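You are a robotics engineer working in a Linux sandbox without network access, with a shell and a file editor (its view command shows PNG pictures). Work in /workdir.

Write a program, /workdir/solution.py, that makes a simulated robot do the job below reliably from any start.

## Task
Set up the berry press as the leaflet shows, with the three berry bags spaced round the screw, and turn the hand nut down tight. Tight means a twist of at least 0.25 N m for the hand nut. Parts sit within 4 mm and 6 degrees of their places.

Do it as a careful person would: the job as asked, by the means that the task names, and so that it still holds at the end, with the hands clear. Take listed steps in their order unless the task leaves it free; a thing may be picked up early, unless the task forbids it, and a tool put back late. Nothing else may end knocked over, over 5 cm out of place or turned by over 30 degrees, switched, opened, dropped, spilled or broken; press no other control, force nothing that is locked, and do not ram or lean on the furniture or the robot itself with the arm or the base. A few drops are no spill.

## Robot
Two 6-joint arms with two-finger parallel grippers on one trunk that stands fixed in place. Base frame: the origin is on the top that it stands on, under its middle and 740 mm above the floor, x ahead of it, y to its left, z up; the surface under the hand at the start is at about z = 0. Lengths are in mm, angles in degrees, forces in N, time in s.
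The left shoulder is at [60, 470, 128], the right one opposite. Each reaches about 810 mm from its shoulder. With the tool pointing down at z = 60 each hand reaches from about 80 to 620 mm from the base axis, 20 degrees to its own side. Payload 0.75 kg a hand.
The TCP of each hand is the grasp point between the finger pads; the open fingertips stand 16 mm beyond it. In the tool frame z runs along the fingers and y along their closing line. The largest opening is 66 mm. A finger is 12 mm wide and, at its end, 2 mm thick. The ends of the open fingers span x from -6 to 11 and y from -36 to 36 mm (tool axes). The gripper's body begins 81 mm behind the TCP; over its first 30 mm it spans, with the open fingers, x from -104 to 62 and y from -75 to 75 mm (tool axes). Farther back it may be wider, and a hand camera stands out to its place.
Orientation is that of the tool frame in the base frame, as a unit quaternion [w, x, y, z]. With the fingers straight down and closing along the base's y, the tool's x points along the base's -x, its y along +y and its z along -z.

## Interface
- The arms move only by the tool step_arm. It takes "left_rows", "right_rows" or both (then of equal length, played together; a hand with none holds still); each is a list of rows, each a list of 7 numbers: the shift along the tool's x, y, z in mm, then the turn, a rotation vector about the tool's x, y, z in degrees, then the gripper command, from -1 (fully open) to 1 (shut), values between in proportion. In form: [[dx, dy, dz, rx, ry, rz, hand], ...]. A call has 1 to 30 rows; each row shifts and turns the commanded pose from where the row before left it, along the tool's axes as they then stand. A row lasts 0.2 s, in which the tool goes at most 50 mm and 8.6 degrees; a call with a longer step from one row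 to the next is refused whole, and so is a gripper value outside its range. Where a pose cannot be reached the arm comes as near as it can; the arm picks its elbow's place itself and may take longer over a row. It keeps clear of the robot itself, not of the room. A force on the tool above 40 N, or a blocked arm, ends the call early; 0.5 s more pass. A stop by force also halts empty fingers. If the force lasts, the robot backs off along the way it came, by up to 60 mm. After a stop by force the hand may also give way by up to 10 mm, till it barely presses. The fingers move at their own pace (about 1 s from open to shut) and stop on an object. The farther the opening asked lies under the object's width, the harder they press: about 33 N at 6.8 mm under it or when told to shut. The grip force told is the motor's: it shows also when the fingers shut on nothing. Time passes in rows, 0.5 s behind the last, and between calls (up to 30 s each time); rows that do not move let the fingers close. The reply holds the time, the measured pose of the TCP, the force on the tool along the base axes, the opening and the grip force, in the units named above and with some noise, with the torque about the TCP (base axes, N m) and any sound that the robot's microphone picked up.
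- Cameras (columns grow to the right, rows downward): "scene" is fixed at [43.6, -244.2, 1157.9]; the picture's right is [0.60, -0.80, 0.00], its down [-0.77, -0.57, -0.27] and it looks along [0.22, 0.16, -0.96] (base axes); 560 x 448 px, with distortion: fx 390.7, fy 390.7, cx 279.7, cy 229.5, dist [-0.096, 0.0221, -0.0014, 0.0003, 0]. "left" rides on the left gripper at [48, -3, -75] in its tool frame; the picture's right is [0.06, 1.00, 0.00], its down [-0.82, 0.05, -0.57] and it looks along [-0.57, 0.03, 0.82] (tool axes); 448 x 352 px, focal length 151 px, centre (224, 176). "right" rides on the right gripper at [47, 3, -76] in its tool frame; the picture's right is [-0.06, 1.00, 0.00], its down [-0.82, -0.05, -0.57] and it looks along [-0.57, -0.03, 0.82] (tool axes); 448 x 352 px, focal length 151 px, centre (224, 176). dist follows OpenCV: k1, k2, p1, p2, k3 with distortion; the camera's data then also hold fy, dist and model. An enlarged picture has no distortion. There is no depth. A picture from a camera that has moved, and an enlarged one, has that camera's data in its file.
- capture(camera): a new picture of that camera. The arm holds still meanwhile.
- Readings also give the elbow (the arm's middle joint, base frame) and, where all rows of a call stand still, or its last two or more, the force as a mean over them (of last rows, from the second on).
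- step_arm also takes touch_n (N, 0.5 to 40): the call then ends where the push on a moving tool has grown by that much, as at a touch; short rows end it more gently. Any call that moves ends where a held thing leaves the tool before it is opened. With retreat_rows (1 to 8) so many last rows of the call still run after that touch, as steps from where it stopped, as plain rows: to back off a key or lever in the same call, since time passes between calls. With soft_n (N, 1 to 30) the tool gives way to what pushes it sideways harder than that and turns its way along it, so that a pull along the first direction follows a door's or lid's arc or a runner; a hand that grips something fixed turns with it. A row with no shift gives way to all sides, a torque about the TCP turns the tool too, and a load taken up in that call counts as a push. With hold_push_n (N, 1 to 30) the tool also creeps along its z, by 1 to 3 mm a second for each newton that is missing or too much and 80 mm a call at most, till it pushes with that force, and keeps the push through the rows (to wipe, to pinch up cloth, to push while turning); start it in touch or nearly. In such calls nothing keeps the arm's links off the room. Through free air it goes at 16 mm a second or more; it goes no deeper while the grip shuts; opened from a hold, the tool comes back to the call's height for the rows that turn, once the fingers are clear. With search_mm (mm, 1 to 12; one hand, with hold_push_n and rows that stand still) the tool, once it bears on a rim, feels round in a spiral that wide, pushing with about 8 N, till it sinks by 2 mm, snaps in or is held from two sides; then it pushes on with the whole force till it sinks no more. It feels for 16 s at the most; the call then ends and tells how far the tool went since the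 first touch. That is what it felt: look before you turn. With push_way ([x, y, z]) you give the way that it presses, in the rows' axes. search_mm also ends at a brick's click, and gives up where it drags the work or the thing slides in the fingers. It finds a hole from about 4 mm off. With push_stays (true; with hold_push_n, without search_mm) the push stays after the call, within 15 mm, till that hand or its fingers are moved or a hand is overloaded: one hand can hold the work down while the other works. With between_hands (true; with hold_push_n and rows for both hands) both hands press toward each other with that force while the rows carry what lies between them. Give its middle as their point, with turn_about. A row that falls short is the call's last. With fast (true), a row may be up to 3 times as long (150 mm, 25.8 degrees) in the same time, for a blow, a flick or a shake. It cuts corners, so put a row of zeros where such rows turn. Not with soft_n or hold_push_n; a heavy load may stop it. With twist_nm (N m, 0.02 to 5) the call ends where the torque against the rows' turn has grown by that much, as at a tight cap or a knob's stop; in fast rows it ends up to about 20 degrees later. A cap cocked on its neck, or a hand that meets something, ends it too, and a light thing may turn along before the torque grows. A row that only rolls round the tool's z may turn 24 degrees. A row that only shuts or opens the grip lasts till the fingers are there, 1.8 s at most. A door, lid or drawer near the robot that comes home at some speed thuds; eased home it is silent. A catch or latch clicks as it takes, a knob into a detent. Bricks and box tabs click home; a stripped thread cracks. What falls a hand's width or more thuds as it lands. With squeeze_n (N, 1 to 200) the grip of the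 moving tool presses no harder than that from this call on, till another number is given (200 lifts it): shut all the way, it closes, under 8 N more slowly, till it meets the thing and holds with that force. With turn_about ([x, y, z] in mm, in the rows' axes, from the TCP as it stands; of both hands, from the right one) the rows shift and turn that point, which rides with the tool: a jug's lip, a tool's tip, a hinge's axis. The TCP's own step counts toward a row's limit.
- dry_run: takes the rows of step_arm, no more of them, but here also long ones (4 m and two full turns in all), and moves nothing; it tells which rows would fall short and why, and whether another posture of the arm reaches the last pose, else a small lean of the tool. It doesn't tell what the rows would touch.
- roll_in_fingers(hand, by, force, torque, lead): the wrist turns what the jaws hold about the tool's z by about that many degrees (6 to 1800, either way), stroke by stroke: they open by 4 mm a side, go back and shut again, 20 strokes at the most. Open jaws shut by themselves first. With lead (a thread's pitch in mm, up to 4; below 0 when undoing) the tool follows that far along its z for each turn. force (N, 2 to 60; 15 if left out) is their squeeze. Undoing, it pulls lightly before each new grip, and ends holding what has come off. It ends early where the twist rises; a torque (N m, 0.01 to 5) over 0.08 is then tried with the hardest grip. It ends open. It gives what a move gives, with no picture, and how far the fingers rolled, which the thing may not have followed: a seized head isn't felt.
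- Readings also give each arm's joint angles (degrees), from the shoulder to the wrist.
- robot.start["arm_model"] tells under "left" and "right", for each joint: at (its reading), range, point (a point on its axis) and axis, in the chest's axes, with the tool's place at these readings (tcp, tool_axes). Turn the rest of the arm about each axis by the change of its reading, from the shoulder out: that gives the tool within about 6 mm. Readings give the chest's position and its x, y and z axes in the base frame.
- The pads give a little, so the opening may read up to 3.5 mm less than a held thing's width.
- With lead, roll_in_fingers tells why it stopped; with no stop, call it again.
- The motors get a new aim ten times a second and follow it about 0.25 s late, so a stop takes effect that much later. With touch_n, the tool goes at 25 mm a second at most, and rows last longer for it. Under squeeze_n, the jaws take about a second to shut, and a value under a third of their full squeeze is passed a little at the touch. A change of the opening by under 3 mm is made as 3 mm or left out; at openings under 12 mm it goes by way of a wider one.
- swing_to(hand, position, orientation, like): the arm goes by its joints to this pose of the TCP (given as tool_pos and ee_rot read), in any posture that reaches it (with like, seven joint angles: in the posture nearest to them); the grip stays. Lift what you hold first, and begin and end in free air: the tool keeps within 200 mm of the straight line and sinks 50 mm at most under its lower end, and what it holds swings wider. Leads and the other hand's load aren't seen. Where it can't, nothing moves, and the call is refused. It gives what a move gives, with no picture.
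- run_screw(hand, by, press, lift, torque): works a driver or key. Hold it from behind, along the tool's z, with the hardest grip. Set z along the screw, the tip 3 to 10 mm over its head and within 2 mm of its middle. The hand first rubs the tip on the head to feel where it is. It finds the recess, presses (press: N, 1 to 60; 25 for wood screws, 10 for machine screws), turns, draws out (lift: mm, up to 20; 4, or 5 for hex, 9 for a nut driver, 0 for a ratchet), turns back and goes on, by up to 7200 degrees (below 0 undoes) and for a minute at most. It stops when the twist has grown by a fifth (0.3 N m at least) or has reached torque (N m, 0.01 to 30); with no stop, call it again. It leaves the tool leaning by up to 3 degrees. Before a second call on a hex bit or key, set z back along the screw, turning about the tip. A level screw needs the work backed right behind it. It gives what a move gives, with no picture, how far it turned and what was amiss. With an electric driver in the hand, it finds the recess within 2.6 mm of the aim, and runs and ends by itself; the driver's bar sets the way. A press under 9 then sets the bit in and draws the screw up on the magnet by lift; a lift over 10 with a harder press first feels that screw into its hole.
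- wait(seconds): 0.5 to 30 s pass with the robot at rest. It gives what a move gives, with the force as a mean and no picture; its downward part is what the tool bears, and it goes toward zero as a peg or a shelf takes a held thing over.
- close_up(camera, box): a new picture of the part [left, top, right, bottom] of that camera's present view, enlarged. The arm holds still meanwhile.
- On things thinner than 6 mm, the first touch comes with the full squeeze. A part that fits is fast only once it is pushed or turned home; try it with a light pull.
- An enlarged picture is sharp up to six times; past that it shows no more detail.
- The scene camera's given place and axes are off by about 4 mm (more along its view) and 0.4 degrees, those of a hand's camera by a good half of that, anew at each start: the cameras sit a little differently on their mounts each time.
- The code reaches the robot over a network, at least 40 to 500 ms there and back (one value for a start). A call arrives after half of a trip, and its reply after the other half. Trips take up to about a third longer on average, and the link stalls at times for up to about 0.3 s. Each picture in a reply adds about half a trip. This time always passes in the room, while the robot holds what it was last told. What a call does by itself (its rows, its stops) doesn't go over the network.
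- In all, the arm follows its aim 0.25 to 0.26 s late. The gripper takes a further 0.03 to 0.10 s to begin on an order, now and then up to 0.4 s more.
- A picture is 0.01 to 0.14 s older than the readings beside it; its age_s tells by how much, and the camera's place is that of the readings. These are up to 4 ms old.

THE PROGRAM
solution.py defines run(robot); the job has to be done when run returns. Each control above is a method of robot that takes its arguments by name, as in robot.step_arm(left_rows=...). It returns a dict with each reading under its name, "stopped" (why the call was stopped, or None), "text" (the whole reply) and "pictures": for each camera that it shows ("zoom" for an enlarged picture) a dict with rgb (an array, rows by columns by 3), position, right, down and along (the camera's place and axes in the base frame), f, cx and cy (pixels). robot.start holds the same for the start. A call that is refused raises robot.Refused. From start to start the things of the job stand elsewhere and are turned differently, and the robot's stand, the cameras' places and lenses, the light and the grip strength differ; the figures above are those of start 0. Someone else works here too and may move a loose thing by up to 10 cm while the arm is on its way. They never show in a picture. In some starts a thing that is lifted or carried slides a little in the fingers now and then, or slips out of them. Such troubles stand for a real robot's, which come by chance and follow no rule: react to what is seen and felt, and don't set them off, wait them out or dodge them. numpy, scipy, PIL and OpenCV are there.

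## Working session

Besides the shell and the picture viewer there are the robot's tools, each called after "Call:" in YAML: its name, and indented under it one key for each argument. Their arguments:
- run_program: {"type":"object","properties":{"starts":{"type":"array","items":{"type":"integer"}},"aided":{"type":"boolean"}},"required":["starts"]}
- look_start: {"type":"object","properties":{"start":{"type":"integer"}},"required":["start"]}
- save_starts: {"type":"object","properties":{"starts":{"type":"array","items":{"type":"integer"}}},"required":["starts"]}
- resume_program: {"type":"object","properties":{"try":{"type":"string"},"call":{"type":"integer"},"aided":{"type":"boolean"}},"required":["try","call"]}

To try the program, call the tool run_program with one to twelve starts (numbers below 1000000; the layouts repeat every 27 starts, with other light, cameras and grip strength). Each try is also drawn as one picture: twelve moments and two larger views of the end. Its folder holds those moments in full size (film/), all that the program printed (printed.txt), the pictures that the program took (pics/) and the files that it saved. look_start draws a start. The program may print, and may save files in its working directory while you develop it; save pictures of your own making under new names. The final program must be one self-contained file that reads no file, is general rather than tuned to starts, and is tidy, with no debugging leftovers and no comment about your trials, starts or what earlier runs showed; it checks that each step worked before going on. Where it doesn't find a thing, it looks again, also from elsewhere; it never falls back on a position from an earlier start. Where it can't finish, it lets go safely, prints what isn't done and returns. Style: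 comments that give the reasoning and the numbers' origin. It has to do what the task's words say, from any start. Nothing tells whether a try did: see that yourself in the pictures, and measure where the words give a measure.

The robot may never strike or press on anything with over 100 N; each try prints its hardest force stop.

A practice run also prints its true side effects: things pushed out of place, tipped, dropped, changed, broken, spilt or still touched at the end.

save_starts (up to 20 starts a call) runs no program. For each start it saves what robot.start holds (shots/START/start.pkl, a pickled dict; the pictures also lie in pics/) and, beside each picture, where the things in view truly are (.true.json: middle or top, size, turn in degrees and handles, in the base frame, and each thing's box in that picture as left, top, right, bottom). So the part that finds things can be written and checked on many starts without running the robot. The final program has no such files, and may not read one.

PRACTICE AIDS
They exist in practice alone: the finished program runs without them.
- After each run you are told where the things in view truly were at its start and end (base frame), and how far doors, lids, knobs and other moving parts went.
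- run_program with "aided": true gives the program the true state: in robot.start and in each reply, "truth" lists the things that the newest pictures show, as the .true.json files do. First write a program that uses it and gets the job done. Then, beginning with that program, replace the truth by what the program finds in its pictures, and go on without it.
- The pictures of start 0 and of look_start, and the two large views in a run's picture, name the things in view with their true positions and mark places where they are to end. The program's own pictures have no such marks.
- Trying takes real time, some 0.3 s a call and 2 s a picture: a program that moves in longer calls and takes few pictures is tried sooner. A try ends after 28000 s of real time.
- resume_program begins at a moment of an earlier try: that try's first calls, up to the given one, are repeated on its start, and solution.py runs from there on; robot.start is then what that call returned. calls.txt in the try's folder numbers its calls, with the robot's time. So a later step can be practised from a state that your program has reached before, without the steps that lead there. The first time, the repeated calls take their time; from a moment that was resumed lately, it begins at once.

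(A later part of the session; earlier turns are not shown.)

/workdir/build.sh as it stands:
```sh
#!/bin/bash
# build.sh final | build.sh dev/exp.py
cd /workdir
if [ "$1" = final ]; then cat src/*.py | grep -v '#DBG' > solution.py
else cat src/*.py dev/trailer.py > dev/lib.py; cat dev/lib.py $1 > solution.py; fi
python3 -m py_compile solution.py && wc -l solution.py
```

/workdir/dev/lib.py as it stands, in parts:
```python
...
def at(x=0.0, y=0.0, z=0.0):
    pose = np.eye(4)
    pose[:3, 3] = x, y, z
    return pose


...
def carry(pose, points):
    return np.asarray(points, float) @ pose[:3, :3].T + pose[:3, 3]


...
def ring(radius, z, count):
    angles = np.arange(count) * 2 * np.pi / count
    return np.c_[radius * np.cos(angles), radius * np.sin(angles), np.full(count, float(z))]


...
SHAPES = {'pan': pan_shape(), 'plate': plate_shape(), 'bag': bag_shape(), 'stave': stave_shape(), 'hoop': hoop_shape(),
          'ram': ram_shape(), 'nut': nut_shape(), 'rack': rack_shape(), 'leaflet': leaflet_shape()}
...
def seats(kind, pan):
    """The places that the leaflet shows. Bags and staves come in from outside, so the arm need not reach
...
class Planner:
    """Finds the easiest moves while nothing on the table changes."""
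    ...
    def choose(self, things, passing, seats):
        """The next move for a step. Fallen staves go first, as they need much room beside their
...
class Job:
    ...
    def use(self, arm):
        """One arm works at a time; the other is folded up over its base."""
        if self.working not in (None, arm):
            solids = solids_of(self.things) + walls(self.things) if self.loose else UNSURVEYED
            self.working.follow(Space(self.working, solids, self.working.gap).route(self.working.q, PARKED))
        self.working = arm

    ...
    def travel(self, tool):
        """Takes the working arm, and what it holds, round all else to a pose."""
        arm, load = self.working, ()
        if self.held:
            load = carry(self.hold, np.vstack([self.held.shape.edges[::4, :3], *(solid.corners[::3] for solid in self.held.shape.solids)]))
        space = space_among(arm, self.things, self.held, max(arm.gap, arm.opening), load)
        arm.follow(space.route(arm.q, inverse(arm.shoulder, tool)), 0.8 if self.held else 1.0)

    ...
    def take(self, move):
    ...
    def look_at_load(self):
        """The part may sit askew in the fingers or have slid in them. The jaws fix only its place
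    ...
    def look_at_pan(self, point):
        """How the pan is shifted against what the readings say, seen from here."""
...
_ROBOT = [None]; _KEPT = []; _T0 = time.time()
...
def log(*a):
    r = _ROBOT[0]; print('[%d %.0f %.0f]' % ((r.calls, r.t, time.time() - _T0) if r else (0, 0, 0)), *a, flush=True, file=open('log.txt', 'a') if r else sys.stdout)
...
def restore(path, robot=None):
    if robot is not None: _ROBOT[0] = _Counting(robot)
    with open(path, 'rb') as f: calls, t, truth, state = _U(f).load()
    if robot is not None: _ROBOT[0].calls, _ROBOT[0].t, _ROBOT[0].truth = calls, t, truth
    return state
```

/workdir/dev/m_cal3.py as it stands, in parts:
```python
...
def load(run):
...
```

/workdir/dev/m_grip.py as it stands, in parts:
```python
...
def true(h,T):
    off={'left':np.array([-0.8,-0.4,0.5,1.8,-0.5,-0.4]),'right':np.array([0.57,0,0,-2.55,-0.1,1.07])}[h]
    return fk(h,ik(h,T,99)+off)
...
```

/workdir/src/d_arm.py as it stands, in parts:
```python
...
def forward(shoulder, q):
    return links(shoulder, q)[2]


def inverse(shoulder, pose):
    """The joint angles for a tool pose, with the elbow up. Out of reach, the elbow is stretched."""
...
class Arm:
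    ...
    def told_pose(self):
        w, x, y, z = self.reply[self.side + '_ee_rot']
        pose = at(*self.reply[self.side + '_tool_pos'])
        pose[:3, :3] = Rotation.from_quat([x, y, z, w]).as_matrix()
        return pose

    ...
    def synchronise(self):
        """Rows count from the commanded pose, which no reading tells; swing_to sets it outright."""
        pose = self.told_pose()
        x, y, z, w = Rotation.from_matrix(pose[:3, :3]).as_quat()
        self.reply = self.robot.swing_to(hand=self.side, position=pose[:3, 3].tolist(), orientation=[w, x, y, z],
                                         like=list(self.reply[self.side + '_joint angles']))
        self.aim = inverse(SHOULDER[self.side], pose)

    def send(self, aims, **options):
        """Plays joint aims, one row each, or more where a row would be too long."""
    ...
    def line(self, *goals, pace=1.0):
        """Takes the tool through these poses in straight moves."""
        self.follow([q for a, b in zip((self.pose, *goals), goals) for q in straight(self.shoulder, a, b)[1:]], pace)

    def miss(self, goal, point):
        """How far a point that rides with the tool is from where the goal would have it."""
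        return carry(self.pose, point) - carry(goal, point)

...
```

```bash
cd /workdir; cat src/g_survey.py; cat dev/x_tmp.py; cat dev/lg.py dev/show.py
```

```text
# ---------------------------------------------------------------- finding the parts

def features(view, solids):
    """Per pixel: what an edge there would mean if it were level (cos and sin of twice its bearing)
    or upright, how pink and how grey it is, and last how much the pixel counts."""
    image = view.smooth()
    gx, gy = (cv2.Sobel(image, -1, *order) / 8 for order in ((1, 0), (0, 1)))
    power = (gx * gx + gy * gy).sum(2)
    angle = np.arctan2(2 * (gx * gy).sum(2), (gx * gx - gy * gy).sum(2)) / 2
    u, v = np.meshgrid(*((np.arange(size) - centre) / view.f for size, centre in zip(view.size, view.centre)))
    rays = unit(np.dstack([u, v, np.ones_like(u)]) @ view.pose[:3, :3].T)
    # An edge in the picture stands for a plane through the camera; these are the planes' normals.
    x, y, z = np.moveaxis(unit(np.dstack([np.cos(angle), np.sin(angle), -u * np.cos(angle) - v * np.sin(angle)]) @ view.pose[:3, :3].T), 2, 0)
    edges = np.dstack([(y * y - x * x) / (1 - z * z), -2 * x * y / (1 - z * z), 1 - 2 * z * z / (1.001 - rays[..., 2] ** 2)])
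    edges = np.float32(edges * (power / (power + 3.0 ** 2))[..., None])
    edges = cv2.GaussianBlur(edges, (0, 0), 1.2) - cv2.blur(edges, (21, 21))
    pink, grey = pinkness(image), greyness(image)
    coarse = rays[2::4, 2::4]
    table = view.pose[:3, 3] + coarse * view.pose[2, 3] / (-coarse[..., 2:]).clip(min=0.05)
    seen = view.shows(table.reshape(-1, 3), others=solids).reshape(table.shape[:2])
    weight = cv2.resize(cv2.erode(np.float32(seen), np.ones((3, 3))), view.size) * (-rays[..., 2] - 0.3).clip(0, 0.5) * 2
    return np.float32(np.dstack([edges, pink, grey, np.ones_like(pink)]) * weight[..., None])


class Volume:
    """The features of many pictures, laid onto level planes over the table and averaged. A real edge
    falls on the same cell from all sides, so even a stave of the table's own colour stands out."""
    LEVELS = np.array([1, 8, 15, 23, 33, 45, 56, 67, 78, 90, 102, 108])
    CELL, CORNER, CELLS, RIM = 2, np.array([-130, -700]), (480, 700), 120

    def __init__(self, views, solids):
        sums = np.zeros((len(self.LEVELS), *self.CELLS, 6), np.float32)
        for view in views:
            layers = features(view, solids)
            lens = np.array([[view.f, 0, view.centre[0]], [0, view.f, view.centre[1]], [0, 0, 1]]) @ inv(view.pose)[:3]
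            for total, z in zip(sums, self.LEVELS):
                cells = np.array([[0, self.CELL, self.CORNER[0]], [self.CELL, 0, self.CORNER[1]], [0, 0, z], [0, 0, 1]])
                total += cv2.warpPerspective(layers, lens @ cells, self.CELLS[::-1], flags=cv2.INTER_LINEAR | cv2.WARP_INVERSE_MAP)
        self.layers = np.pad(np.moveaxis(sums[..., :5] / (sums[..., 5:] + 1.5), 3, 1), [(0, 0)] * 2 + [(self.RIM, self.RIM)] * 2)

    def match(self, shape, pose):
        """How well a part in this attitude fits, for every place on the table."""
        edges = shape.edges[::len(shape.edges) // 130 + 1]
        x, y, z = (edges[:, 3:] @ pose[:3, :3].T).T
        marks = [(point, layer, weight / len(edges)) for layer, weights in enumerate((x * x - y * y, 2 * x * y, z * z))
                 for point, weight in zip(edges[:, :3], weights) if abs(weight) > 0.3]
        score = np.zeros(self.CELLS, np.float32)
        for point, layer, weight in marks + [(tint[:3], int(tint[3]), tint[4]) for tint in shape.tints]:
            point = carry(pose, point)
            i, j = (point[:2] / self.CELL).round().astype(int) + self.RIM
            cells = self.layers[abs(self.LEVELS - point[2]).argmin(), layer, i:i + self.CELLS[0], j:j + self.CELLS[1]]
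            cv2.scaleAdd(cells, weight, score, score)
        return score

    def peaks(self, kind, attitudes, count, others):
        """The likeliest poses that other things leave room for, with their scores."""
        best, which = np.zeros(self.CELLS, np.float32), np.zeros(self.CELLS, int)
        for k, attitude in enumerate(attitudes):
            score = self.match(SHAPES[kind], attitude)
            which[score > best] = k
            best = np.maximum(best, score)
        cells = np.argwhere((best == cv2.dilate(best, np.ones((9, 9)))) & (best > 0))
        peaks = ((best[i, j], at(*self.CORNER + [i * self.CELL, j * self.CELL]) @ attitudes[which[i, j]])
                 for i, j in cells[np.argsort(-best[tuple(cells.T)])[:100]])
        return list(itertools.islice((peak for peak in peaks if possible(Thing(kind, peak[1]), others)), count))


def turns(period, step, attitude=np.eye(4)):
    return [rz(yaw) @ attitude for yaw in np.arange(-period / 2, period / 2, step)]


# Big and plain things first: what has been found is no longer mistaken for something else.
ATTITUDES = {'leaflet': turns(50, 2.5), 'rack': turns(180, 4), 'plate': turns(1, 1), 'ram': turns(1, 1),
             'hoop': turns(180, 6), 'nut': turns(90, 7.5), 'bag': turns(1, 1), 'stave': turns(180, 10)}
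# A stave may also lie flat, on edge, or with its tenon up on another one; a bag on its side.
FALLEN = {'stave': [turns(360, 7.5, at(z=z) @ tip @ at(z=-54))
                    for z, tip in ((7, ry(90)), (16.5, rx(90)), (18, ry(77)), (25, ry(69)))],
          'bag': [turns(180, 30, at(z=21.8) @ ry(90) @ at(z=-25))]}
ON_TABLE, ANYHOW = [6, 6, 1, 0.2, 0.2, 6], [6, 6, 4, 6, 6, 6]
TABLE = Solid(box((-110, 770), (-590, 690), (-50, 300)))
SURE, DOUBTFUL = 0.62, 0.36     # real parts meet 0.7 to 0.95 of their edge points, the wood's grain 0.2 to 0.45


def solids_of(things):
    return [solid for thing in things for solid in thing.solids]


def possible(thing, others):
    """Whether a thing could be there: on the table, and not in the room that another takes up."""
    for other in others:
        for a, b in ((thing, other), (other, thing)) if norm(thing.middle - other.middle) < 300 else ():
            points = carry(a.pose, a.shape.edges[:, :3])
            if np.any([solid.distance(points) < -2 for solid in b.solids], 0).mean() > 0.03:
                return False
    return TABLE.distance(thing.pose[:3, 3]) < 0 and all(solid.distance(thing.middle) > 0 for solid in POST + BASES)


def weigh(kind, score, pose, views, others):
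    """Fits a guess in the pictures that show it best. Returns how sure it is, and the thing."""
    shape, solids = SHAPES[kind], solids_of(others) + POST + BASES
    if not possible(Thing(kind, pose), others):
        return 0.0, None
    middle = carry(pose, shape.middle)
    near = sorted((view for view in views if view.shows(middle[None])[0]), key=lambda view: norm(view.pose[:3, 3] - middle))[:9]
    near.sort(key=lambda view: -len(view.outline(shape, pose, solids)[0]) * view.f / norm(view.pose[:3, 3] - middle))
    pose, share, _ = fit(shape, pose, near[:5], ON_TABLE if lean(pose) < 5 else ANYHOW, (4, 3, 2, 1.5), solids, at(*middle))
    # The lumpy bags and the leaflet are told by their colour: they score over 1.1, all else under 0.9.
    # The black nut and the shiny hoop show fewer of their edges than the wooden parts do.
    sureness = {'bag': 0.6 * score, 'leaflet': 0.65 * score, 'nut': share + 0.1, 'hoop': share + 0.1}
    return sureness.get(kind, share), Thing(kind, pose)


def identify(views, known, wanted):
    """Finds so many things of each kind. Also returns the places that need a closer look."""
    found, doubts = [], []
    for fallen in (False, True):
        if len(found) == sum(wanted.values()):
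            break
        # The leaflet isn't masked, as it stands behind the others.
        volume = Volume(views, solids_of(thing for thing in known + found if thing.kind != 'leaflet') + POST + BASES)
        for kind in ATTITUDES:
            missing = wanted[kind] - sum(thing.kind == kind for thing in found)
            if not missing:
                continue
            peaks = [peak for attitudes in [ATTITUDES[kind]] + FALLEN.get(kind, []) * fallen
                     for peak in volume.peaks(kind, attitudes, missing + (4 if kind == 'stave' else 1), known + found)]
            queue = [(weigh(kind, *peak, views, known + found)[0], peak) for peak in peaks]
            while missing and queue:
                # Each find may hide or explain the next, so the best is weighed again in its turn.
                queue.sort(key=lambda entry: entry[0])
                before, peak = queue.pop()
                sureness, thing = weigh(kind, *peak, views, known + found)
                if queue and sureness < min(before, queue[-1][0]) - 0.02:
                    queue.append((sureness, peak))
                elif sureness > SURE:
                    found.append(thing)
                    missing -= 1
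                    if lean(thing.pose) > 5 or sureness < 0.68:
                        doubts.append((1, thing.middle))
                    log('  found', kind, '%.2f %.2f' % (peak[0], sureness), thing.middle, 'lean %.0f' % lean(thing.pose)) if lean(thing.pose) > 5 or sureness < 0.7 else 0  #DBG
                elif sureness > DOUBTFUL and fallen:
                    doubts.append((sureness, thing.middle))
    return found, [place for _, place in sorted(doubts, key=lambda doubt: -doubt[0])]


TOUR = [('back', 75), ('back', 20), ('back', -10), ('far', 5), ('far', 35), ('far', 60),
        ('near', 95), ('near', 70), ('near', 45), ('near', 22), ('near', 2), ('near', -17)]
TILES = [[x, y, x + 190, y + 149] for x, y in ((38, 0), (220, 0), (129, 95))]      # beside and between the fingers


def tour(arm, shift=0):
    """Pictures of this arm's half of the table from all round."""
    views = []
    for kind, inward in TOUR:
        arm.follow(Space(arm, UNSURVEYED).route(arm.q, overlook(arm.side, kind, inward + shift)))
        views += [arm.look_box(tile) for tile in TILES]
    return views


def closer_looks(arm, point):
    """Up to three pictures of a place, from near by and from different sides."""
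    postures, views = [q for _, q in sighting_postures(arm, point, 400)], []
    sides = np.array([unit(carry(forward(arm.shoulder, q), arm.mount[:3, 3]) - point) for q in postures])
    merit = np.array([-abs(q - arm.q).max() / 1000 for q in postures])
    apart = np.full(len(postures), 0.6)
    for _ in range(min(3, len(postures))):
        best = (merit + apart).argmax()
        apart = np.minimum(apart, norm(sides - sides[best], axis=1))
        arm.follow(Space(arm, UNSURVEYED).route(arm.q, postures[best]))
        views.append(arm.look(point, 110))
    return views


def run(robot):
    job = restore('/workdir/runs/026_start1/ck_07.pkl', robot); robot = _ROBOT[0]
    for k, v in dict(seats={}, held=None).items(): job.__dict__.setdefault(k, v)
    for t in job.things: t.shape = SHAPES[t.kind]; t.__dict__.setdefault('seat', None); t.__dict__.setdefault('passing', False)
    move = Planner(job.arms, job.things).choose([t for t in job.loose if t.kind == 'stave'], [], [s for s in job.seats['stave'] if s not in [t.seat for t in job.fitted]])
    job.take(move); arm, seat, end = move.arm, move.seat, move.end
    job.travel(seat.ways[0] @ end @ inv(job.hold)); arm.line(seat.ways[1] @ end @ inv(job.hold), pace=0.4)
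    rng = np.random.default_rng(0)
    for k in range(14):
        job.look_at_load()
        if k == 0: end = job.look_at_pan(carry(end, [0, 0, 16])) @ end
        tool, foot = end @ inv(job.hold), job.hold[:3, 3]; off = np.r_[rng.normal(0, 0.3 if k < 6 else 1.5, 2), 0]; log('TRY', off)
        shift = arm.come_down(at(*off) @ at(z=21) @ tool, foot, 1.5) @ at(*off)
        arm.line(shift @ at(z=8) @ tool, pace=0.15); m = lambda: arm.miss(at(z=16) @ tool, foot); log('  entry', m())
        for r in (2.5, 4, 5.5):
            if m()[2] < -4: break
            arm.wiggle(r, -(m() - off) * [0.7, 0.7, 0] - [0, 0, 1]); log('  entry', r, m())
        arm.line(at(z=32) @ tool, pace=0.25)
import sys,re,glob
f=glob.glob('/workdir/runs/%s*/log.txt'%sys.argv[1])[0]; out=''; n=0
for l in open(f):
    h,t=l.split('] ',1); t=re.sub(r'(\d\.\d)\d(?=[ \]])',r'\1',t.strip()) if 'miss' in t or 'entry' in t or 'seated' in t else t.strip()
    t=re.sub(r'\s+',' ',t).replace('[ ','[').replace(' ]',']')
    if t.startswith('miss'): n+=1; last=t; continue
    if n: out+=' %dx%s'%(n,last[4:]); n=0
    out+=('\n'+h+'] ' if not l.split('] ',1)[1].startswith(' ') and 'CHECK' not in t else ' | ')+t
print(out)
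from lib import *
import sys
run=sys.argv[1]; tags=sys.argv[2].split(','); sl=eval('slice(%s)'%sys.argv[3]) if len(sys.argv)>3 else slice(None); sc=float(sys.argv[4]) if len(sys.argv)>4 else 0.6
K=[k for k in kept('../runs/'+run) if k[0] in tags][sl]
sheet([label(cv2.resize(overlay(v,[(SHAPES[e[0]],e[1])],2),None,fx=sc/2,fy=sc/2,interpolation=cv2.INTER_AREA),'%s %d'%(t,c)) for t,c,v,e in K],int(1100/448/sc))
```

```bash
cd /workdir; cat runs/026_start1/log.txt | tail -90; echo; tail -60 runs/027_start1/log.txt
```

```text
[260 340 140] MOVE stave [141.  84.  54.] right ([0, 0, 79], 90, 10) 3 3.3 False
[263 349 147]   located 0.91 [-0.66 -0.5   1.31  0.08 -0.09 -0.25]
[265 351 149]     miss [ 0.98 -0.49 -1.21]
[266 352 150]   gap 12.8 25.0 [ 0.59 -0.94 -3.63]
[270 360 158]   in hand 0.90 [-1.65 -0.88 -3.87 -0.02 -0.26 -0.  ]
[271 360 158]   pan 0.75 56 [-0.23  0.62 -0.66  0.   -0.01 -0.06]
[272 362 159]     miss [ 1.87 -0.78 -0.48]
[273 363 161]     miss [ 0.8  -0.68 -0.18]
[274 365 162]     miss [-0.8   0.38  0.39]
[275 366 164]   entry [-0.31  0.77 -7.71] [2.2, 2.4, 3.1]
[276 367 166]   seated [-0.04  1.51  1.59] [3.7, 4.4, 13.9]
[279 370 170]   placed 0.93 [-0.21 -1.    1.4  -0.01  0.01  0.1 ]
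[279 370 170] CHECKPOINT 05 279
[279 370 170] MOVE stave [167. 143.  55.] right ([0, 0, 79], 90, 20) 4 4.0 False
[281 374 173]   located 0.87 [-0.87 -0.74  0.34  0.01  0.    0.36]
[283 377 175]     miss [ 1.04 -0.82 -1.23]
[284 378 176]   gap 13.0 25.1 [ 0.24 -1.35 -5.13]
[288 388 185]   in hand 0.70 [-2.58 -0.75 -1.01 -0.44 -1.04 -0.15]
[289 388 186]   pan 0.80 54 [-0.12  0.37 -0.53 -0.04  0.09  0.05]
[290 389 187]     miss [ 1.19 -1.18 -1.12]
[291 390 188]     miss [ 0.88 -0.79 -0.9 ]
[292 392 190]     miss [-0.39 -0.09  1.25]
[293 393 191]   entry [-0.67  0.71 -7.66] [2.0, 2.5, 4.2]
[294 394 192]   seated [-0.25  0.92  1.6 ] [2.3, 2.8, 4.5]
[297 397 195]   placed 0.89 [-0.14 -0.78  1.35  0.02  0.07  0.05]
[297 397 195] CHECKPOINT 06 297
[297 397 196] MOVE stave [488. 363.  55.] left ([0, 0, 79], 90, 30) 2 4.5 False
[300 404 201]   located 0.87 [-0.35 -0.6  -0.26 -0.06 -0.11 -0.02]
[302 407 203]     miss [ 1.2  -1.5   1.54]
[303 408 203]   gap 13.0 25.1 [ 0.7  -1.5   0.45]
[307 418 213]   in hand 0.90 [ 1.02 -0.11  0.44 -0.22  0.21  0.07]
[308 418 214]   pan 0.81 64 [-0.23  0.28 -0.45  0.11  0.02 -0.04]
[309 419 215]     miss [-0.34 -1.73 -2.7 ]
[310 421 216]     miss [ 1.39 -1.4   2.88]
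[311 422 217]     miss [-1.06  0.59 -1.71]
[312 424 219]     miss [-0.5  -1.41  1.89]
[313 425 220]     miss [ 1.44  1.02 -2.89]
[314 427 221]     miss [-0.6   0.66 -1.37]
[315 428 223]   entry [-0.64  0.32 -5.05] [4.4, -15.1, 0.9]
[316 430 225]   seated [-0.78  0.26  0.43] [3.2, -6.7, -1.5]
[319 432 227]   placed 0.91 [-0.66 -1.51  1.81 -0.01 -0.05 -0.03]
[319 432 227] CHECKPOINT 07 319
[319 432 228] MOVE stave [469. 273.  56.] left ([0, 0, 79], 90, 30) 5 3.7 False
[321 437 231]   located 0.89 [-0.52 -0.95 -0.54  0.02 -0.1  -0.22]
[323 439 233]     miss [ 0.85 -1.59  0.81]
[324 440 234]   gap 12.8 25.5 [ 0.93 -1.38 -0.28]
[328 447 241]   in hand 0.86 [ 1.96 -0.07 -0.63 -0.33  0.24 -0.26]
[329 447 242]   pan 0.74 45 [ 0.13  0.51 -0.06  0.01  0.03 -0.02]
[330 448 242]     miss [ 1.14 -2.05  5.96]
[331 450 244]     miss [-0.26 -0.5  -4.99]
[332 451 245]     miss [-1.    0.41 -2.68]
[333 453 247]     miss [ 2.02  1.04 -0.59]
[334 455 248]     miss [-0.32  1.12  0.22]
[335 456 249]     miss [ 1.12  0.7  -1.2 ]
[337 459 252]   entry [-0.38 -3.24 -0.32] [9.9, -10.5, 4.3]
[339 460 254]   in hand 0.85 [-0.05 -0.02  0.06  0.09  0.05 -0.04]
[340 461 255]     miss [ 1.23 -1.24  1.05]
[341 463 256]     miss [ 1.21  0.51 -3.4 ]
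[342 464 258]     miss [-0.97  0.71 -4.1 ]
[343 466 259]     miss [-0.58  0.43  0.48]
[344 467 261]   entry [ 1.37 -0.14 -1.12] [11.0, -9.8, 2.7]
[346 469 263]   in hand 0.84 [-0.02 -0.03  0.03  0.09  0.06  0.02]
[347 470 264]     miss [ 1.52 -0.47 -0.05]
[348 471 265]     miss [ 0.54  0.04 -3.33]
[349 473 266]     miss [ 1.26  0.58 -0.13]
[350 474 268]     miss [-0.14 -0.23 -0.34]
[351 476 270]   entry [ 0.65 -0.33 -1.24] [9.9, -8.8, 3.5]
[353 477 272]   in hand 0.87 [ 0.06 -0.   -0.15  0.02  0.05  0.01]
[354 478 273]     miss [ 2.31 -1.48  2.12]
[355 480 274]     miss [ 1.46  1.12 -3.64]
[356 481 276]     miss [-2.79 -1.03 -2.82]
[357 483 277]     miss [ 0.33  0.66 -0.73]
[358 484 279]   entry [ 1.51  0.39 -1.55] [10.3, -10.2, 4.5]
[360 486 281]   in hand 0.85 [ 0.04  0.01 -0.08  0.02  0.04 -0.01]
[361 487 282]     miss [ 0.65 -1.67  4.57]
[362 488 284]     miss [ 1.06  0.2  -4.78]
[363 490 285]     miss [-0.06 -0.3  -2.3 ]
[364 491 287]   entry [ 1.64  0.01 -1.7 ] [9.9, -8.9, 4.8]
[366 493 289]   in hand 0.83 [ 0.07  0.05 -0.23  0.01  0.34 -0.18]
[367 494 290]     miss [ 1.81 -0.61  2.14]
[368 495 292]     miss [ 0.76  0.36 -4.02]
[369 497 293]     miss [-0.16  0.53 -2.42]
[370 498 295]   entry [ 2.21 -0.09 -1.04] [8.7, -8.5, 5.9]
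[372 499 298]   in hand 0.88 [-0.1  -0.05  0.28  0.26  0.39  0.12]

[379 524 207]   entry 5.5 [1.22 0.36 3.25]
[381 525 209]   in hand 0.86 [-0.01 -0.01 -0.01 -0.02 -0.77  0.23]
[381 525 209] TRY [-3.49 -0.33  0.  ]
[382 527 210]     miss [ 0.19 -2.02 -2.49]
[383 528 212]     miss [-0.45 -0.58 -2.36]
[384 530 213]   entry [-2.21 -2.76  0.18]
[385 532 216]   entry 2.5 [-1.28  1.24  0.19]
[386 534 219]   entry 4 [-2.45  0.27  2.69]
[387 537 222]   entry 5.5 [-2.26 -0.04  1.59]
[389 538 223]   in hand 0.87 [ 0.08 -0.03 -0.37 -0.19 -0.59  0.07]
[389 538 223] TRY [-1.87 -1.1   0.  ]
[390 539 224]     miss [ 1.37 -1.55  2.96]
[391 540 225]     miss [-0.77 -0.06 -4.47]
[392 542 227]     miss [-0.41 -1.42 -1.79]
[393 544 229]   entry [-0.53 -3.54  0.06]
[394 546 232]   entry 2.5 [-0.77  0.16  1.87]
[395 548 234]   entry 4 [-0.4  -0.8   3.56]
[396 551 237]   entry 5.5 [-0.84 -0.93  0.38]
[398 552 240]   in hand 0.89 [-0.1   0.01  0.02 -0.04 -0.38  0.05]
[398 552 240] TRY [-0.82 -0.47  0.  ]
[399 553 240]     miss [ 1.67 -1.65  1.11]
[400 554 242]     miss [-0.98 -1.07 -4.66]
[401 556 244]     miss [ 0.42  0.79 -0.24]
[402 558 245]   entry [ 0.99  0.48 -4.36]
[404 559 247]   in hand 0.85 [ 0.08  0.03 -0.29  0.42  0.35 -0.38]
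[404 559 247] TRY [0.62 1.56 0.  ]
[405 560 248]     miss [-0.09 -1.38 -2.94]
[406 562 250]     miss [-0.46 -0.36 -1.84]
[407 563 252]   entry [ 1.98  0.66 -0.96]
[408 565 255]   entry 2.5 [ 0.68  2.07 -4.04]
[410 567 257]   in hand 0.81 [-0.02  0.   -0.01  0.18 -0.34 -0.1 ]
[410 567 257] TRY [-0.19  2.05  0.  ]
[411 568 258]     miss [ 1.33 -1.78  3.33]
[412 569 259]     miss [-0.76 -0.2  -4.1 ]
[413 571 260]     miss [ 0.43  0.37 -2.21]
[414 572 262]   entry [-0.35  2.07 -8.01]
[416 574 265]   in hand 0.85 [-0.03 -0.02  0.13  0.03 -0.14  0.03]
[416 574 265] TRY [-1.    0.53  0.  ]
[417 575 266]     miss [ 1.2  -1.55  2.35]
[418 576 267]     miss [-0.1   0.08 -3.7 ]
[419 578 269]     miss [ 0.45  0.45 -1.52]
[420 579 270]   entry [-0.24  1.58 -9.39]
[422 581 272]   in hand 0.87 [ 0.   -0.01 -0.05  0.01 -0.03 -0.01]
[422 581 272] TRY [1.36 0.14 0.  ]
[423 582 273]     miss [ 0.39 -0.77 -2.77]
[424 584 275]     miss [ 0.08 -0.27 -0.88]
[425 585 276]   entry [ 2.81 -0.31 -0.3 ]
[426 587 279]   entry 2.5 [ 2.61 -0.63 -0.12]
[427 590 283]   entry 4 [2.57 1.06 0.28]
[428 592 285]   entry 5.5 [2.64 1.28 0.28]
[430 594 287]   in hand 0.84 [-0.03  0.03  0.03 -0.1   0.16  0.02]
[430 594 287] TRY [-1.12 -1.38  0.  ]
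[431 595 288]     miss [ 1.51 -0.73  3.28]
[432 596 290]     miss [-1.17 -0.6  -3.98]
[433 598 291]     miss [ 0.77 -0.   -4.58]
[434 599 293]     miss [ 0.23  0.4  -1.29]
[435 601 295]   entry [ 0.79 -1.98  0.18]
[436 603 298]   entry 2.5 [-1.37 -1.15  1.29]
[437 605 301]   entry 4 [-0.72 -1.08  1.48]
[438 608 304]   entry 5.5 [ 0.29 -1.41  4.36]
```

```bash
cd /workdir; cat > dev/x_ins.py <<'EOF'


def run(robot):
    job = restore('/workdir/runs/026_start1/ck_07.pkl', robot); robot = _ROBOT[0]
    for t in job.things: t.shape = SHAPES[t.kind]
    move = Planner(job.arms, job.things).choose([t for t in job.loose if t.kind == 'stave'], [], [s for s in job.seats['stave'] if s not in [t.seat for t in job.fitted]])
    job.take(move); arm, seat, end = move.arm, move.seat, move.end
    job.travel(seat.ways[0] @ end @ inv(job.hold)); arm.line(seat.ways[1] @ end @ inv(job.hold), pace=0.4)
    rng = np.random.default_rng(0)
    offs = [np.r_[rng.normal(0, 1.2, 2), 0] for k in range(7)]
    first = True
    for variant in 'BCA':
      for off in offs:
        job.look_at_load()
        if first: end = job.look_at_pan(carry(end, [0, 0, 16])) @ end; first = False
        tool, foot = end @ inv(job.hold), job.hold[:3, 3]; m = lambda: arm.miss(at(z=16) @ tool, foot).round(1)
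        goal = at(*off) @ at(z=16) @ tool
        if variant == 'A':
            arm.line(at(z=3) @ goal, pace=0.25); out = [m()]
            t0 = robot.t
            arm.reply = robot.step_arm(left_rows=[[0] * 6 + [1]] * 3, hold_push_n=10, search_mm=4, push_way=(arm.told_pose()[:3, :3].T @ [0, 0, -1]).tolist())
            out += [m(), round(robot.t - t0, 1), arm.reply['stopped'], [l for l in arm.reply['text'].split('\n') if 'touch' in l or 'felt' in l or 'sank' in l]]
            up = arm.told_pose()[:3, :3].T @ [0, 0, 1]
            arm.reply = robot.step_arm(left_rows=[[*(up * 7).tolist(), 0, 0, 0, 1]] * 10)
            arm.synchronise()
        else:
            arm.line(at(z=-8) @ goal, pace=0.2); out = [m()]
            base = arm.aim.copy()
            J = np.array([(carry(forward(arm.shoulder, arm.q + d), foot) - carry(arm.pose, foot)) for d in np.eye(6) * 0.01]).T * 100
            W = np.diag([1, 0, 0, 1, 1, 1.0]); P = W @ np.linalg.pinv(J[:2] @ W)
            centre = np.zeros(3)
            for r in (1.5, 3, 4.5, 4.5):
                if m()[2] < -4: break
                centre -= (m() - off) * [0.7, 0.7, 0]
                pts = [centre + p for p in (*ring(r, 0, 8), np.zeros(3))]
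                if variant == 'B':
                    q0 = inverse(arm.shoulder, goal)
                    arm.send([base + inverse(arm.shoulder, at(*p) @ goal) - q0 for p in pts])
                else:
                    arm.send([base + P @ p[:2] for p in pts])
                out += [m()]
        log('TRY', variant, off[:2].round(1), *out)
        arm.line(at(z=34) @ tool, pace=0.25)
EOF
./build.sh dev/x_ins.py; ls runs/026_start1
```

```text
1562 solution.py
calls.txt
ck_05.pkl
ck_06.pkl
ck_07.pkl
film
film.png
kept.pkl
log.txt
pics
printed.txt
solution.py
```

Call:
resume_program:
  try: "026_start1"
  call: 319
  aided: true

```text
start 1: the program crashed; ended at 653 s after 114 calls; force stops 0; side effects: bp stave7 is still touched; bp stave7 does not stay where it was left; picture: runs/028_start1/film.png
truly, at the start (base frame, mm): press pan middle [339.0, 1.0, 85.0], turned -90.0 degrees; drain plate middle [453.0, -380.0, 10.0], turned -4.0 degrees; berry bag middle [462.0, 475.0, 25.0], turned 123.0 degrees; berry bag middle [258.0, 254.0, 25.0], turned -110.0 degrees; berry bag middle [73.0, 215.0, 25.0], turned -111.0 degrees; stave middle [376.0, 441.0, 54.0], turned 160.0 degrees; stave middle [168.0, 190.0, 54.0], turned -101.0 degrees; stave middle [489.0, 361.0, 54.0], turned -84.0 degrees; stave middle [166.0, 142.0, 54.0], turned -2.0 degrees; stave middle [140.0, 84.0, 54.0], turned -53.0 degrees; stave middle [239.0, 472.0, 54.0], turned -155.0 degrees; stave middle [136.0, 257.0, 54.0], turned 125.0 degrees; stave middle [469.0, 270.0, 54.0], turned 30.0 degrees; stave middle [249.0, 182.0, 54.0], turned 44.0 degrees; stave middle [69.0, 161.0, 54.0], turned -74.0 degrees; hoop middle [187.0, -246.0, 8.0], turned -137.0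 degrees
truly, at the end (base frame, mm): press pan middle [339.0, 1.0, 85.0], turned -90.0 degrees; drain plate middle [349.0, 1.0, 56.0], turned 10.0 degrees; berry bag middle [367.0, 30.0, 74.0], turned 3.0 degrees; berry bag middle [313.0, 0.0, 74.0], turned -49.0 degrees; berry bag middle [368.0, -31.0, 74.0], turned -65.0 degrees; stave middle [376.0, 441.0, 54.0], turned 160.0 degrees; stave middle [168.0, 190.0, 54.0], turned -101.0 degrees; stave middle [329.0, -62.0, 84.0], turned -108.0 degrees; stave middle [404.0, -38.0, 84.0], turned -35.0 degrees; stave middle [370.0, -62.0, 84.0], turned -72.0 degrees; stave middle [239.0, 472.0, 54.0], turned -155.0 degrees; stave middle [136.0, 257.0, 54.0], turned 125.0 degrees; stave middle [420.0, -8.0, 122.0], turned -1.0 degrees; stave middle [249.0, 182.0, 54.0], turned 44.0 degrees; stave middle [69.0, 161.0, 54.0], turned -74.0 degrees; hoop middle [187.0, -246.0, 8.0], turned -137.0 degrees
Traceback (most recent call last):
  File "solution.py", line 1533, in run
    job.look_at_load()
    ~~~~~~~~~~~~~~~~^^
  File "solution.py", line 1387, in look_at_load
    raise Trouble(f'the {thing.kind} has slipped in the fingers')
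<run_path>.Trouble: the stave has slipped in the fingers
```

```bash
cd /workdir; grep -E "TRY|in hand" runs/028_start1/log.txt | sed 's/  */ /g' | cut -c1-330
```

```text
[328 447 15] in hand 0.86 [ 2.01 -0.15 0.11 -0.39 0.15 -0.15]
[334 459 34] TRY B [ 0.2 -0.2] [ 2.6 -5.7 -0.8] [ 2. -1.3 -1.9] [ 1.8 0.9 -2.4] [ 1.5 0.6 -2.6] [ 1.4 0.9 -3.3]
[336 460 37] in hand 0.87 [-0.56 0.08 -1.62 0.24 -3.84 -0.11]
[341 471 56] TRY B [0.8 0.1] [-0.9 -2.8 -0.5] [ 0.5 -3.9 -0.5] [ 0.5 -2.3 -1.1] [ 2.3 0.1 -2.5] [ 1.8 1.6 -3.2]
[343 473 59] in hand 0.84 [ 1.23 -0.19 -1.45 0.77 -1.34 -0.4 ]
[348 484 78] TRY B [-0.6 0.4] [ 0.5 -3.6 -1.8] [-0.3 -1.9 -2.3] [ 0.3 0.7 -3.2] [ 0.6 0.5 -3.5] [-0. 1.9 -4. ]
[350 485 81] in hand 0.73 [ 0.95 -0.24 -2.82 0.27 0.23 -0.42]
[355 497 99] TRY B [1.6 1.1] [ 3.3 -4.7 -0.9] [ 0.7 -0.6 -1.3] [ 0.8 0.9 -1.1] [ 2.2 0.2 -1.6] [ 2. 1.5 -2.2]
[357 498 101] in hand 0.80 [-1.12 0.44 -0.44 -0.96 -1.67 0.83]
[362 509 118] TRY B [-0.8 -1.5] [ 1.5 -5.1 -0.5] [ 0.5 -3.6 -1.2] [ 0.5 -1. -1.7] [ 0.9 -1.7 -2.4] [ 0.2 -1.3 -3.2]
[364 511 120] in hand 0.80 [-0.85 -0. -1.6 0.06 -2.71 0.08]
[369 522 137] TRY B [-0.7 0. ] [ 0.7 -5.7 -0.9] [-0.1 -1.1 -2.3] [ 0.3 1.1 -2.5] [ 0.7 0.9 -3.3] [ 0.6 0.7 -3.8]
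[371 523 140] in hand 0.91 [-2.67 -0.01 -2.09 0.29 -3.08 0.09]
[376 535 159] TRY B [-2.8 -0.3] [-1.9 -5.1 -0.6] [-2.5 -2.2 -1.3] [-1.4 -0.8 -2. ] [-0.2 2.4 -3.1] [-0.3 1. -3.1]
[378 536 162] in hand 0.90 [-0.22 -0.07 -2.09 0.06 -4.04 0.15]
[383 548 180] TRY C [ 0.2 -0.2] [-0.3 -2.7 -0.3] [-0.1 -2.3 -0.3] [ 1.1 -2. -0.8] [ 1. 0.7 -1.9] [ 1.3 -0.7 -2.5]
[385 549 182] in hand 0.82 [ 1.88 -0.4 -1.68 0.89 -2.11 -0.4 ]
[390 560 199] TRY C [0.8 0.1] [ 1.7 -3.9 -1.3] [ 1.2 -2.2 -1.4] [-0.1 -0.1 -1.8] [ 1.2 -1.4 -2.5] [ 0.5 0.3 -3.2]
[392 562 201] in hand 0.77 [ 2.33 -0.63 -2.4 2.04 1.98 -0.74]
[397 574 221] TRY C [-0.6 0.4] [ 2.2 -1.2 0.2] [ 0.4 -0.3 2.1] [-1.4 1.1 1.3] [ 0.4 -0.3 1.3] [ 0.7 -0.9 1.6]
[399 576 224] in hand 0.83 [ 1.73 -0.26 -1.32 -1.12 3.98 0.21]
[404 588 244] TRY C [1.6 1.1] [ 5.2 -0.3 1.1] [2.4 1.2 0.8] [2.3 1. 0.7] [2.4 0.4 0.7] [1.4 1.2 0.7]
[406 589 248] in hand 0.67 [ 0.91 -0.39 -0.93 0.33 3.9 -0.15]
[411 601 270] TRY C [-0.8 -1.5] [ 3.7 -2.3 0.6] [ 1.5 -1. 0.3] [ 1. -2.2 -0.1] [-3.3 0.1 0.5] [-0.5 -2. 0.9]
[413 603 273] in hand 0.58 [ 2.59 0.03 2.31 0.12 7.91 -0.86]
[418 615 295] TRY C [-0.7 0. ] [ 3.7 0.9 -2.3] [ 2.5 1.7 -2.5] [ 1.3 1.6 -2.7] [-1.7 -0.1 -2.4] [-2. -1.8 -1.9]
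[420 616 298] in hand 0.48 [ 0.48 -0.11 -2.29 0.17 -0.84 -0.68]
[425 628 317] TRY C [-2.8 -0.3] [-0.9 -4.5 -1.6] [-2.3 -2.4 -2. ] [-1.6 -0.8 -2.4] [-1.1 0.3 -3.7] [-2.5 1.3 -4. ]
[427 629 320] in hand 0.44 [-0.99 -0.28 -1.66 -0.23 -1.92 -0.58]
[431 651 360] TRY A [ 0.2 -0.2] [-1.6 0. -1.6] [-1.4 -4. -7.4] 17.4 None ['the left tool went since the first touch: [-3.7, 0.7, -5.3]']
[433 653 363] in hand 0.39 [ 0.25 -0.77 -3.08 0.41 -5.16 -0.57]
```

```bash
cd /workdir; ls shots/1 shots/1/pics; python3 -c "
import json,glob
f=glob.glob('shots/1/**/*scene*.true.json',recursive=True)[0]
d=json.load(open(f)); print(type(d)); 
for t in (d if isinstance(d,list) else d.get('things'))[:7]: print(t)
"; cd dev; python3 show.py 028_start1 hand,pan 0,4 1.2
```

```text
shots/1:
pics
start.pkl

shots/1/pics:
000_left.json
000_left.png
000_left.true.json
000_right.json
000_right.png
000_right.true.json
000_scene.json
000_scene.png
000_scene.true.json
<class 'dict'>
{'name': 'press pan', 'centre': [339.0, 1.0, 85.0], 'size': [208.0, 228.0, 170.0], 'yaw': -90.0, 'tilt': 0, 'foot_top_z': [0.0, 170.0], 'box': [272, 197, 354, 276]}
{'name': 'drain plate', 'centre': [453.0, -380.0, 10.0], 'size': [114.0, 111.0, 20.0], 'yaw': -4.0, 'tilt': 0, 'foot_top_z': [0.0, 20.0], 'box': [429, 290, 475, 335]}
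{'name': 'berry bag', 'centre': [462.0, 475.0, 25.0], 'size': [43.0, 42.0, 50.0], 'yaw': 123.0, 'tilt': 0, 'foot_top_z': [0.0, 50.0], 'box': [215, 98, 230, 117]}
{'name': 'berry bag', 'centre': [258.0, 254.0, 25.0], 'size': [43.0, 42.0, 50.0], 'yaw': -110.0, 'tilt': 0, 'foot_top_z': [0.0, 50.0], 'box': [213, 187, 229, 207]}
{'name': 'berry bag', 'centre': [73.0, 215.0, 25.0], 'size': [43.0, 42.0, 50.0], 'yaw': -111.0, 'tilt': 0, 'foot_top_z': [0.0, 50.0], 'box': [168, 241, 186, 261]}
{'name': 'stave', 'centre': [376.0, 441.0, 54.0], 'size': [14.0, 33.0, 108.0], 'yaw': 160.0, 'tilt': 0, 'foot_top_z': [0.0, 108.0], 'box': [201, 110, 214, 140]}
{'name': 'stave', 'centre': [168.0, 190.0, 54.0], 'size': [14.0, 33.0, 108.0], 'yaw': -101.0, 'tilt': 0, 'foot_top_z': [0.0, 108.0], 'box': [201, 217, 218, 242]}
```

View /workdir/m1.png

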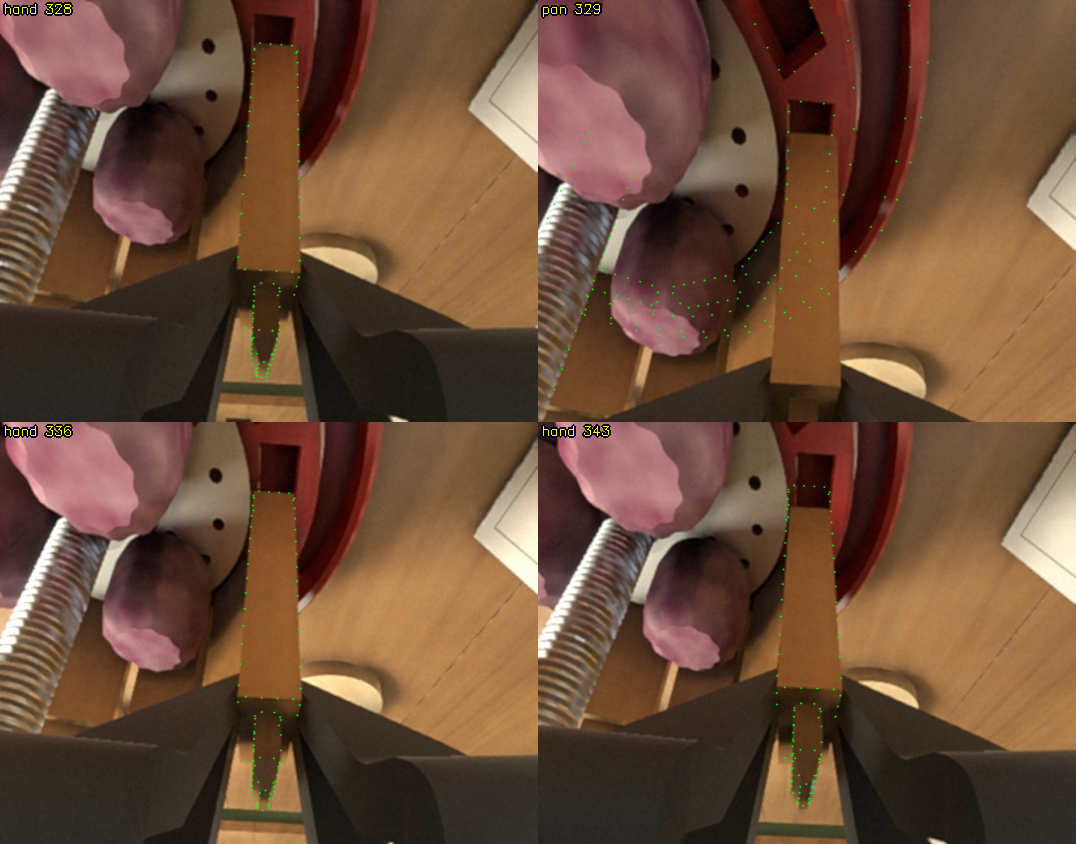

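```bash
cd /workdir; cat > dev/x_ins.py <<'EOF'


def run(robot):
    job = restore('/workdir/runs/026_start1/ck_07.pkl', robot); robot = _ROBOT[0]
    for t in job.things: t.shape = SHAPES[t.kind]
    move = Planner(job.arms, job.things).choose([t for t in job.loose if t.kind == 'stave'], [], [s for s in job.seats['stave'] if s not in [t.seat for t in job.fitted]])
    arm, seat, end = move.arm, move.seat, move.end
    job.use(arm); job.travel(at(30, 0, 90) @ end @ move.grip.pose)
    rng = np.random.default_rng(0)
    base = arm.aim.copy(); log('q', arm.q, 'lead', arm.aim + arm.offset - arm.q)
    amp = np.array([0.4, 0, 1.0, 0.5, 0.9, 0.5])
    pats = {'step': [1, 1, 0], 'step2': [2, 2, 1, 0], 'ramp': [1.5, 1.5, 1.2, .9, .6, .3, 0], 'neg': [-1, -1, 0],
            'degauss': [1, -.85, .7, -.6, .5, -.4, .3, -.2, .1, 0], 'deg2': [2, -1.7, 1.4, -1.2, 1, -.8, .6, -.4, .2, 0],
            'deg3': [1, 1, -.8, -.8, .6, .6, -.45, -.45, .3, .3, -.15, -.15, 0], 'short': [1.5, -1, .6, -.3, 0]}
    for name, pat in pats.items():
        res = []
        for k in range(12):
            target = base + rng.uniform(-.3, .3, 6) * (amp > 0)
            arm.send([target + amp * p for p in pat])
            res.append(arm.q - arm.offset - target)
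        log(name, 'mean', np.mean(res, 0), 'sd', np.std(res, 0))
    for sign in (1, -1):
        res = []; q0 = arm.q; a0 = arm.aim.copy()
        for k in range(1, 21):
            arm.send([a0 + sign * k * amp / 10]); res.append(arm.q - q0)
        for j in range(6): log('creep', sign, j, np.array(res)[:, j])
EOF
./build.sh dev/x_ins.py
```

```text
1545 solution.py
```

Call:
resume_program:
  try: "026_start1"
  call: 319
  aided: true

```text
start 1: the program ran to its end; ended at 657 s after 137 calls; force stops 0; side effects: none; picture: runs/029_start1/film.png
truly, at the start (base frame, mm): press pan middle [339.0, 1.0, 85.0], turned -90.0 degrees; drain plate middle [453.0, -380.0, 10.0], turned -4.0 degrees; berry bag middle [462.0, 475.0, 25.0], turned 123.0 degrees; berry bag middle [258.0, 254.0, 25.0], turned -110.0 degrees; berry bag middle [73.0, 215.0, 25.0], turned -111.0 degrees; stave middle [376.0, 441.0, 54.0], turned 160.0 degrees; stave middle [168.0, 190.0, 54.0], turned -101.0 degrees; stave middle [489.0, 361.0, 54.0], turned -84.0 degrees; stave middle [166.0, 142.0, 54.0], turned -2.0 degrees; stave middle [140.0, 84.0, 54.0], turned -53.0 degrees; stave middle [239.0, 472.0, 54.0], turned -155.0 degrees; stave middle [136.0, 257.0, 54.0], turned 125.0 degrees; stave middle [469.0, 270.0, 54.0], turned 30.0 degrees; stave middle [249.0, 182.0, 54.0], turned 44.0 degrees; stave middle [69.0, 161.0, 54.0], turned -74.0 degrees; hoop middle [187.0, -246.0, 8.0], turned -137.0 degrees
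truly, at the end (base frame, mm): press pan middle [339.0, 1.0, 85.0], turned -90.0 degrees; drain plate middle [349.0, 1.0, 56.0], turned 10.0 degrees; berry bag middle [367.0, 31.0, 74.0], turned 4.0 degrees; berry bag middle [313.0, 0.0, 74.0], turned -49.0 degrees; berry bag middle [368.0, -31.0, 74.0], turned -65.0 degrees; stave middle [168.0, 190.0, 54.0], turned -101.0 degrees; stave middle [329.0, -62.0, 84.0], turned -108.0 degrees; stave middle [404.0, -38.0, 84.0], turned -36.0 degrees; stave middle [370.0, -62.0, 84.0], turned -72.0 degrees; stave middle [239.0, 472.0, 54.0], turned -155.0 degrees; stave middle [136.0, 257.0, 54.0], turned 125.0 degrees; stave middle [469.0, 270.0, 54.0], turned 30.0 degrees; stave middle [249.0, 182.0, 54.0], turned 44.0 degrees; stave middle [69.0, 161.0, 54.0], turned -74.0 degrees; hoop middle [187.0, -246.0, 8.0], turned -137.0 degrees; ram middle [478.0, -201.0, 28.0], turned -53.0 degrees
```

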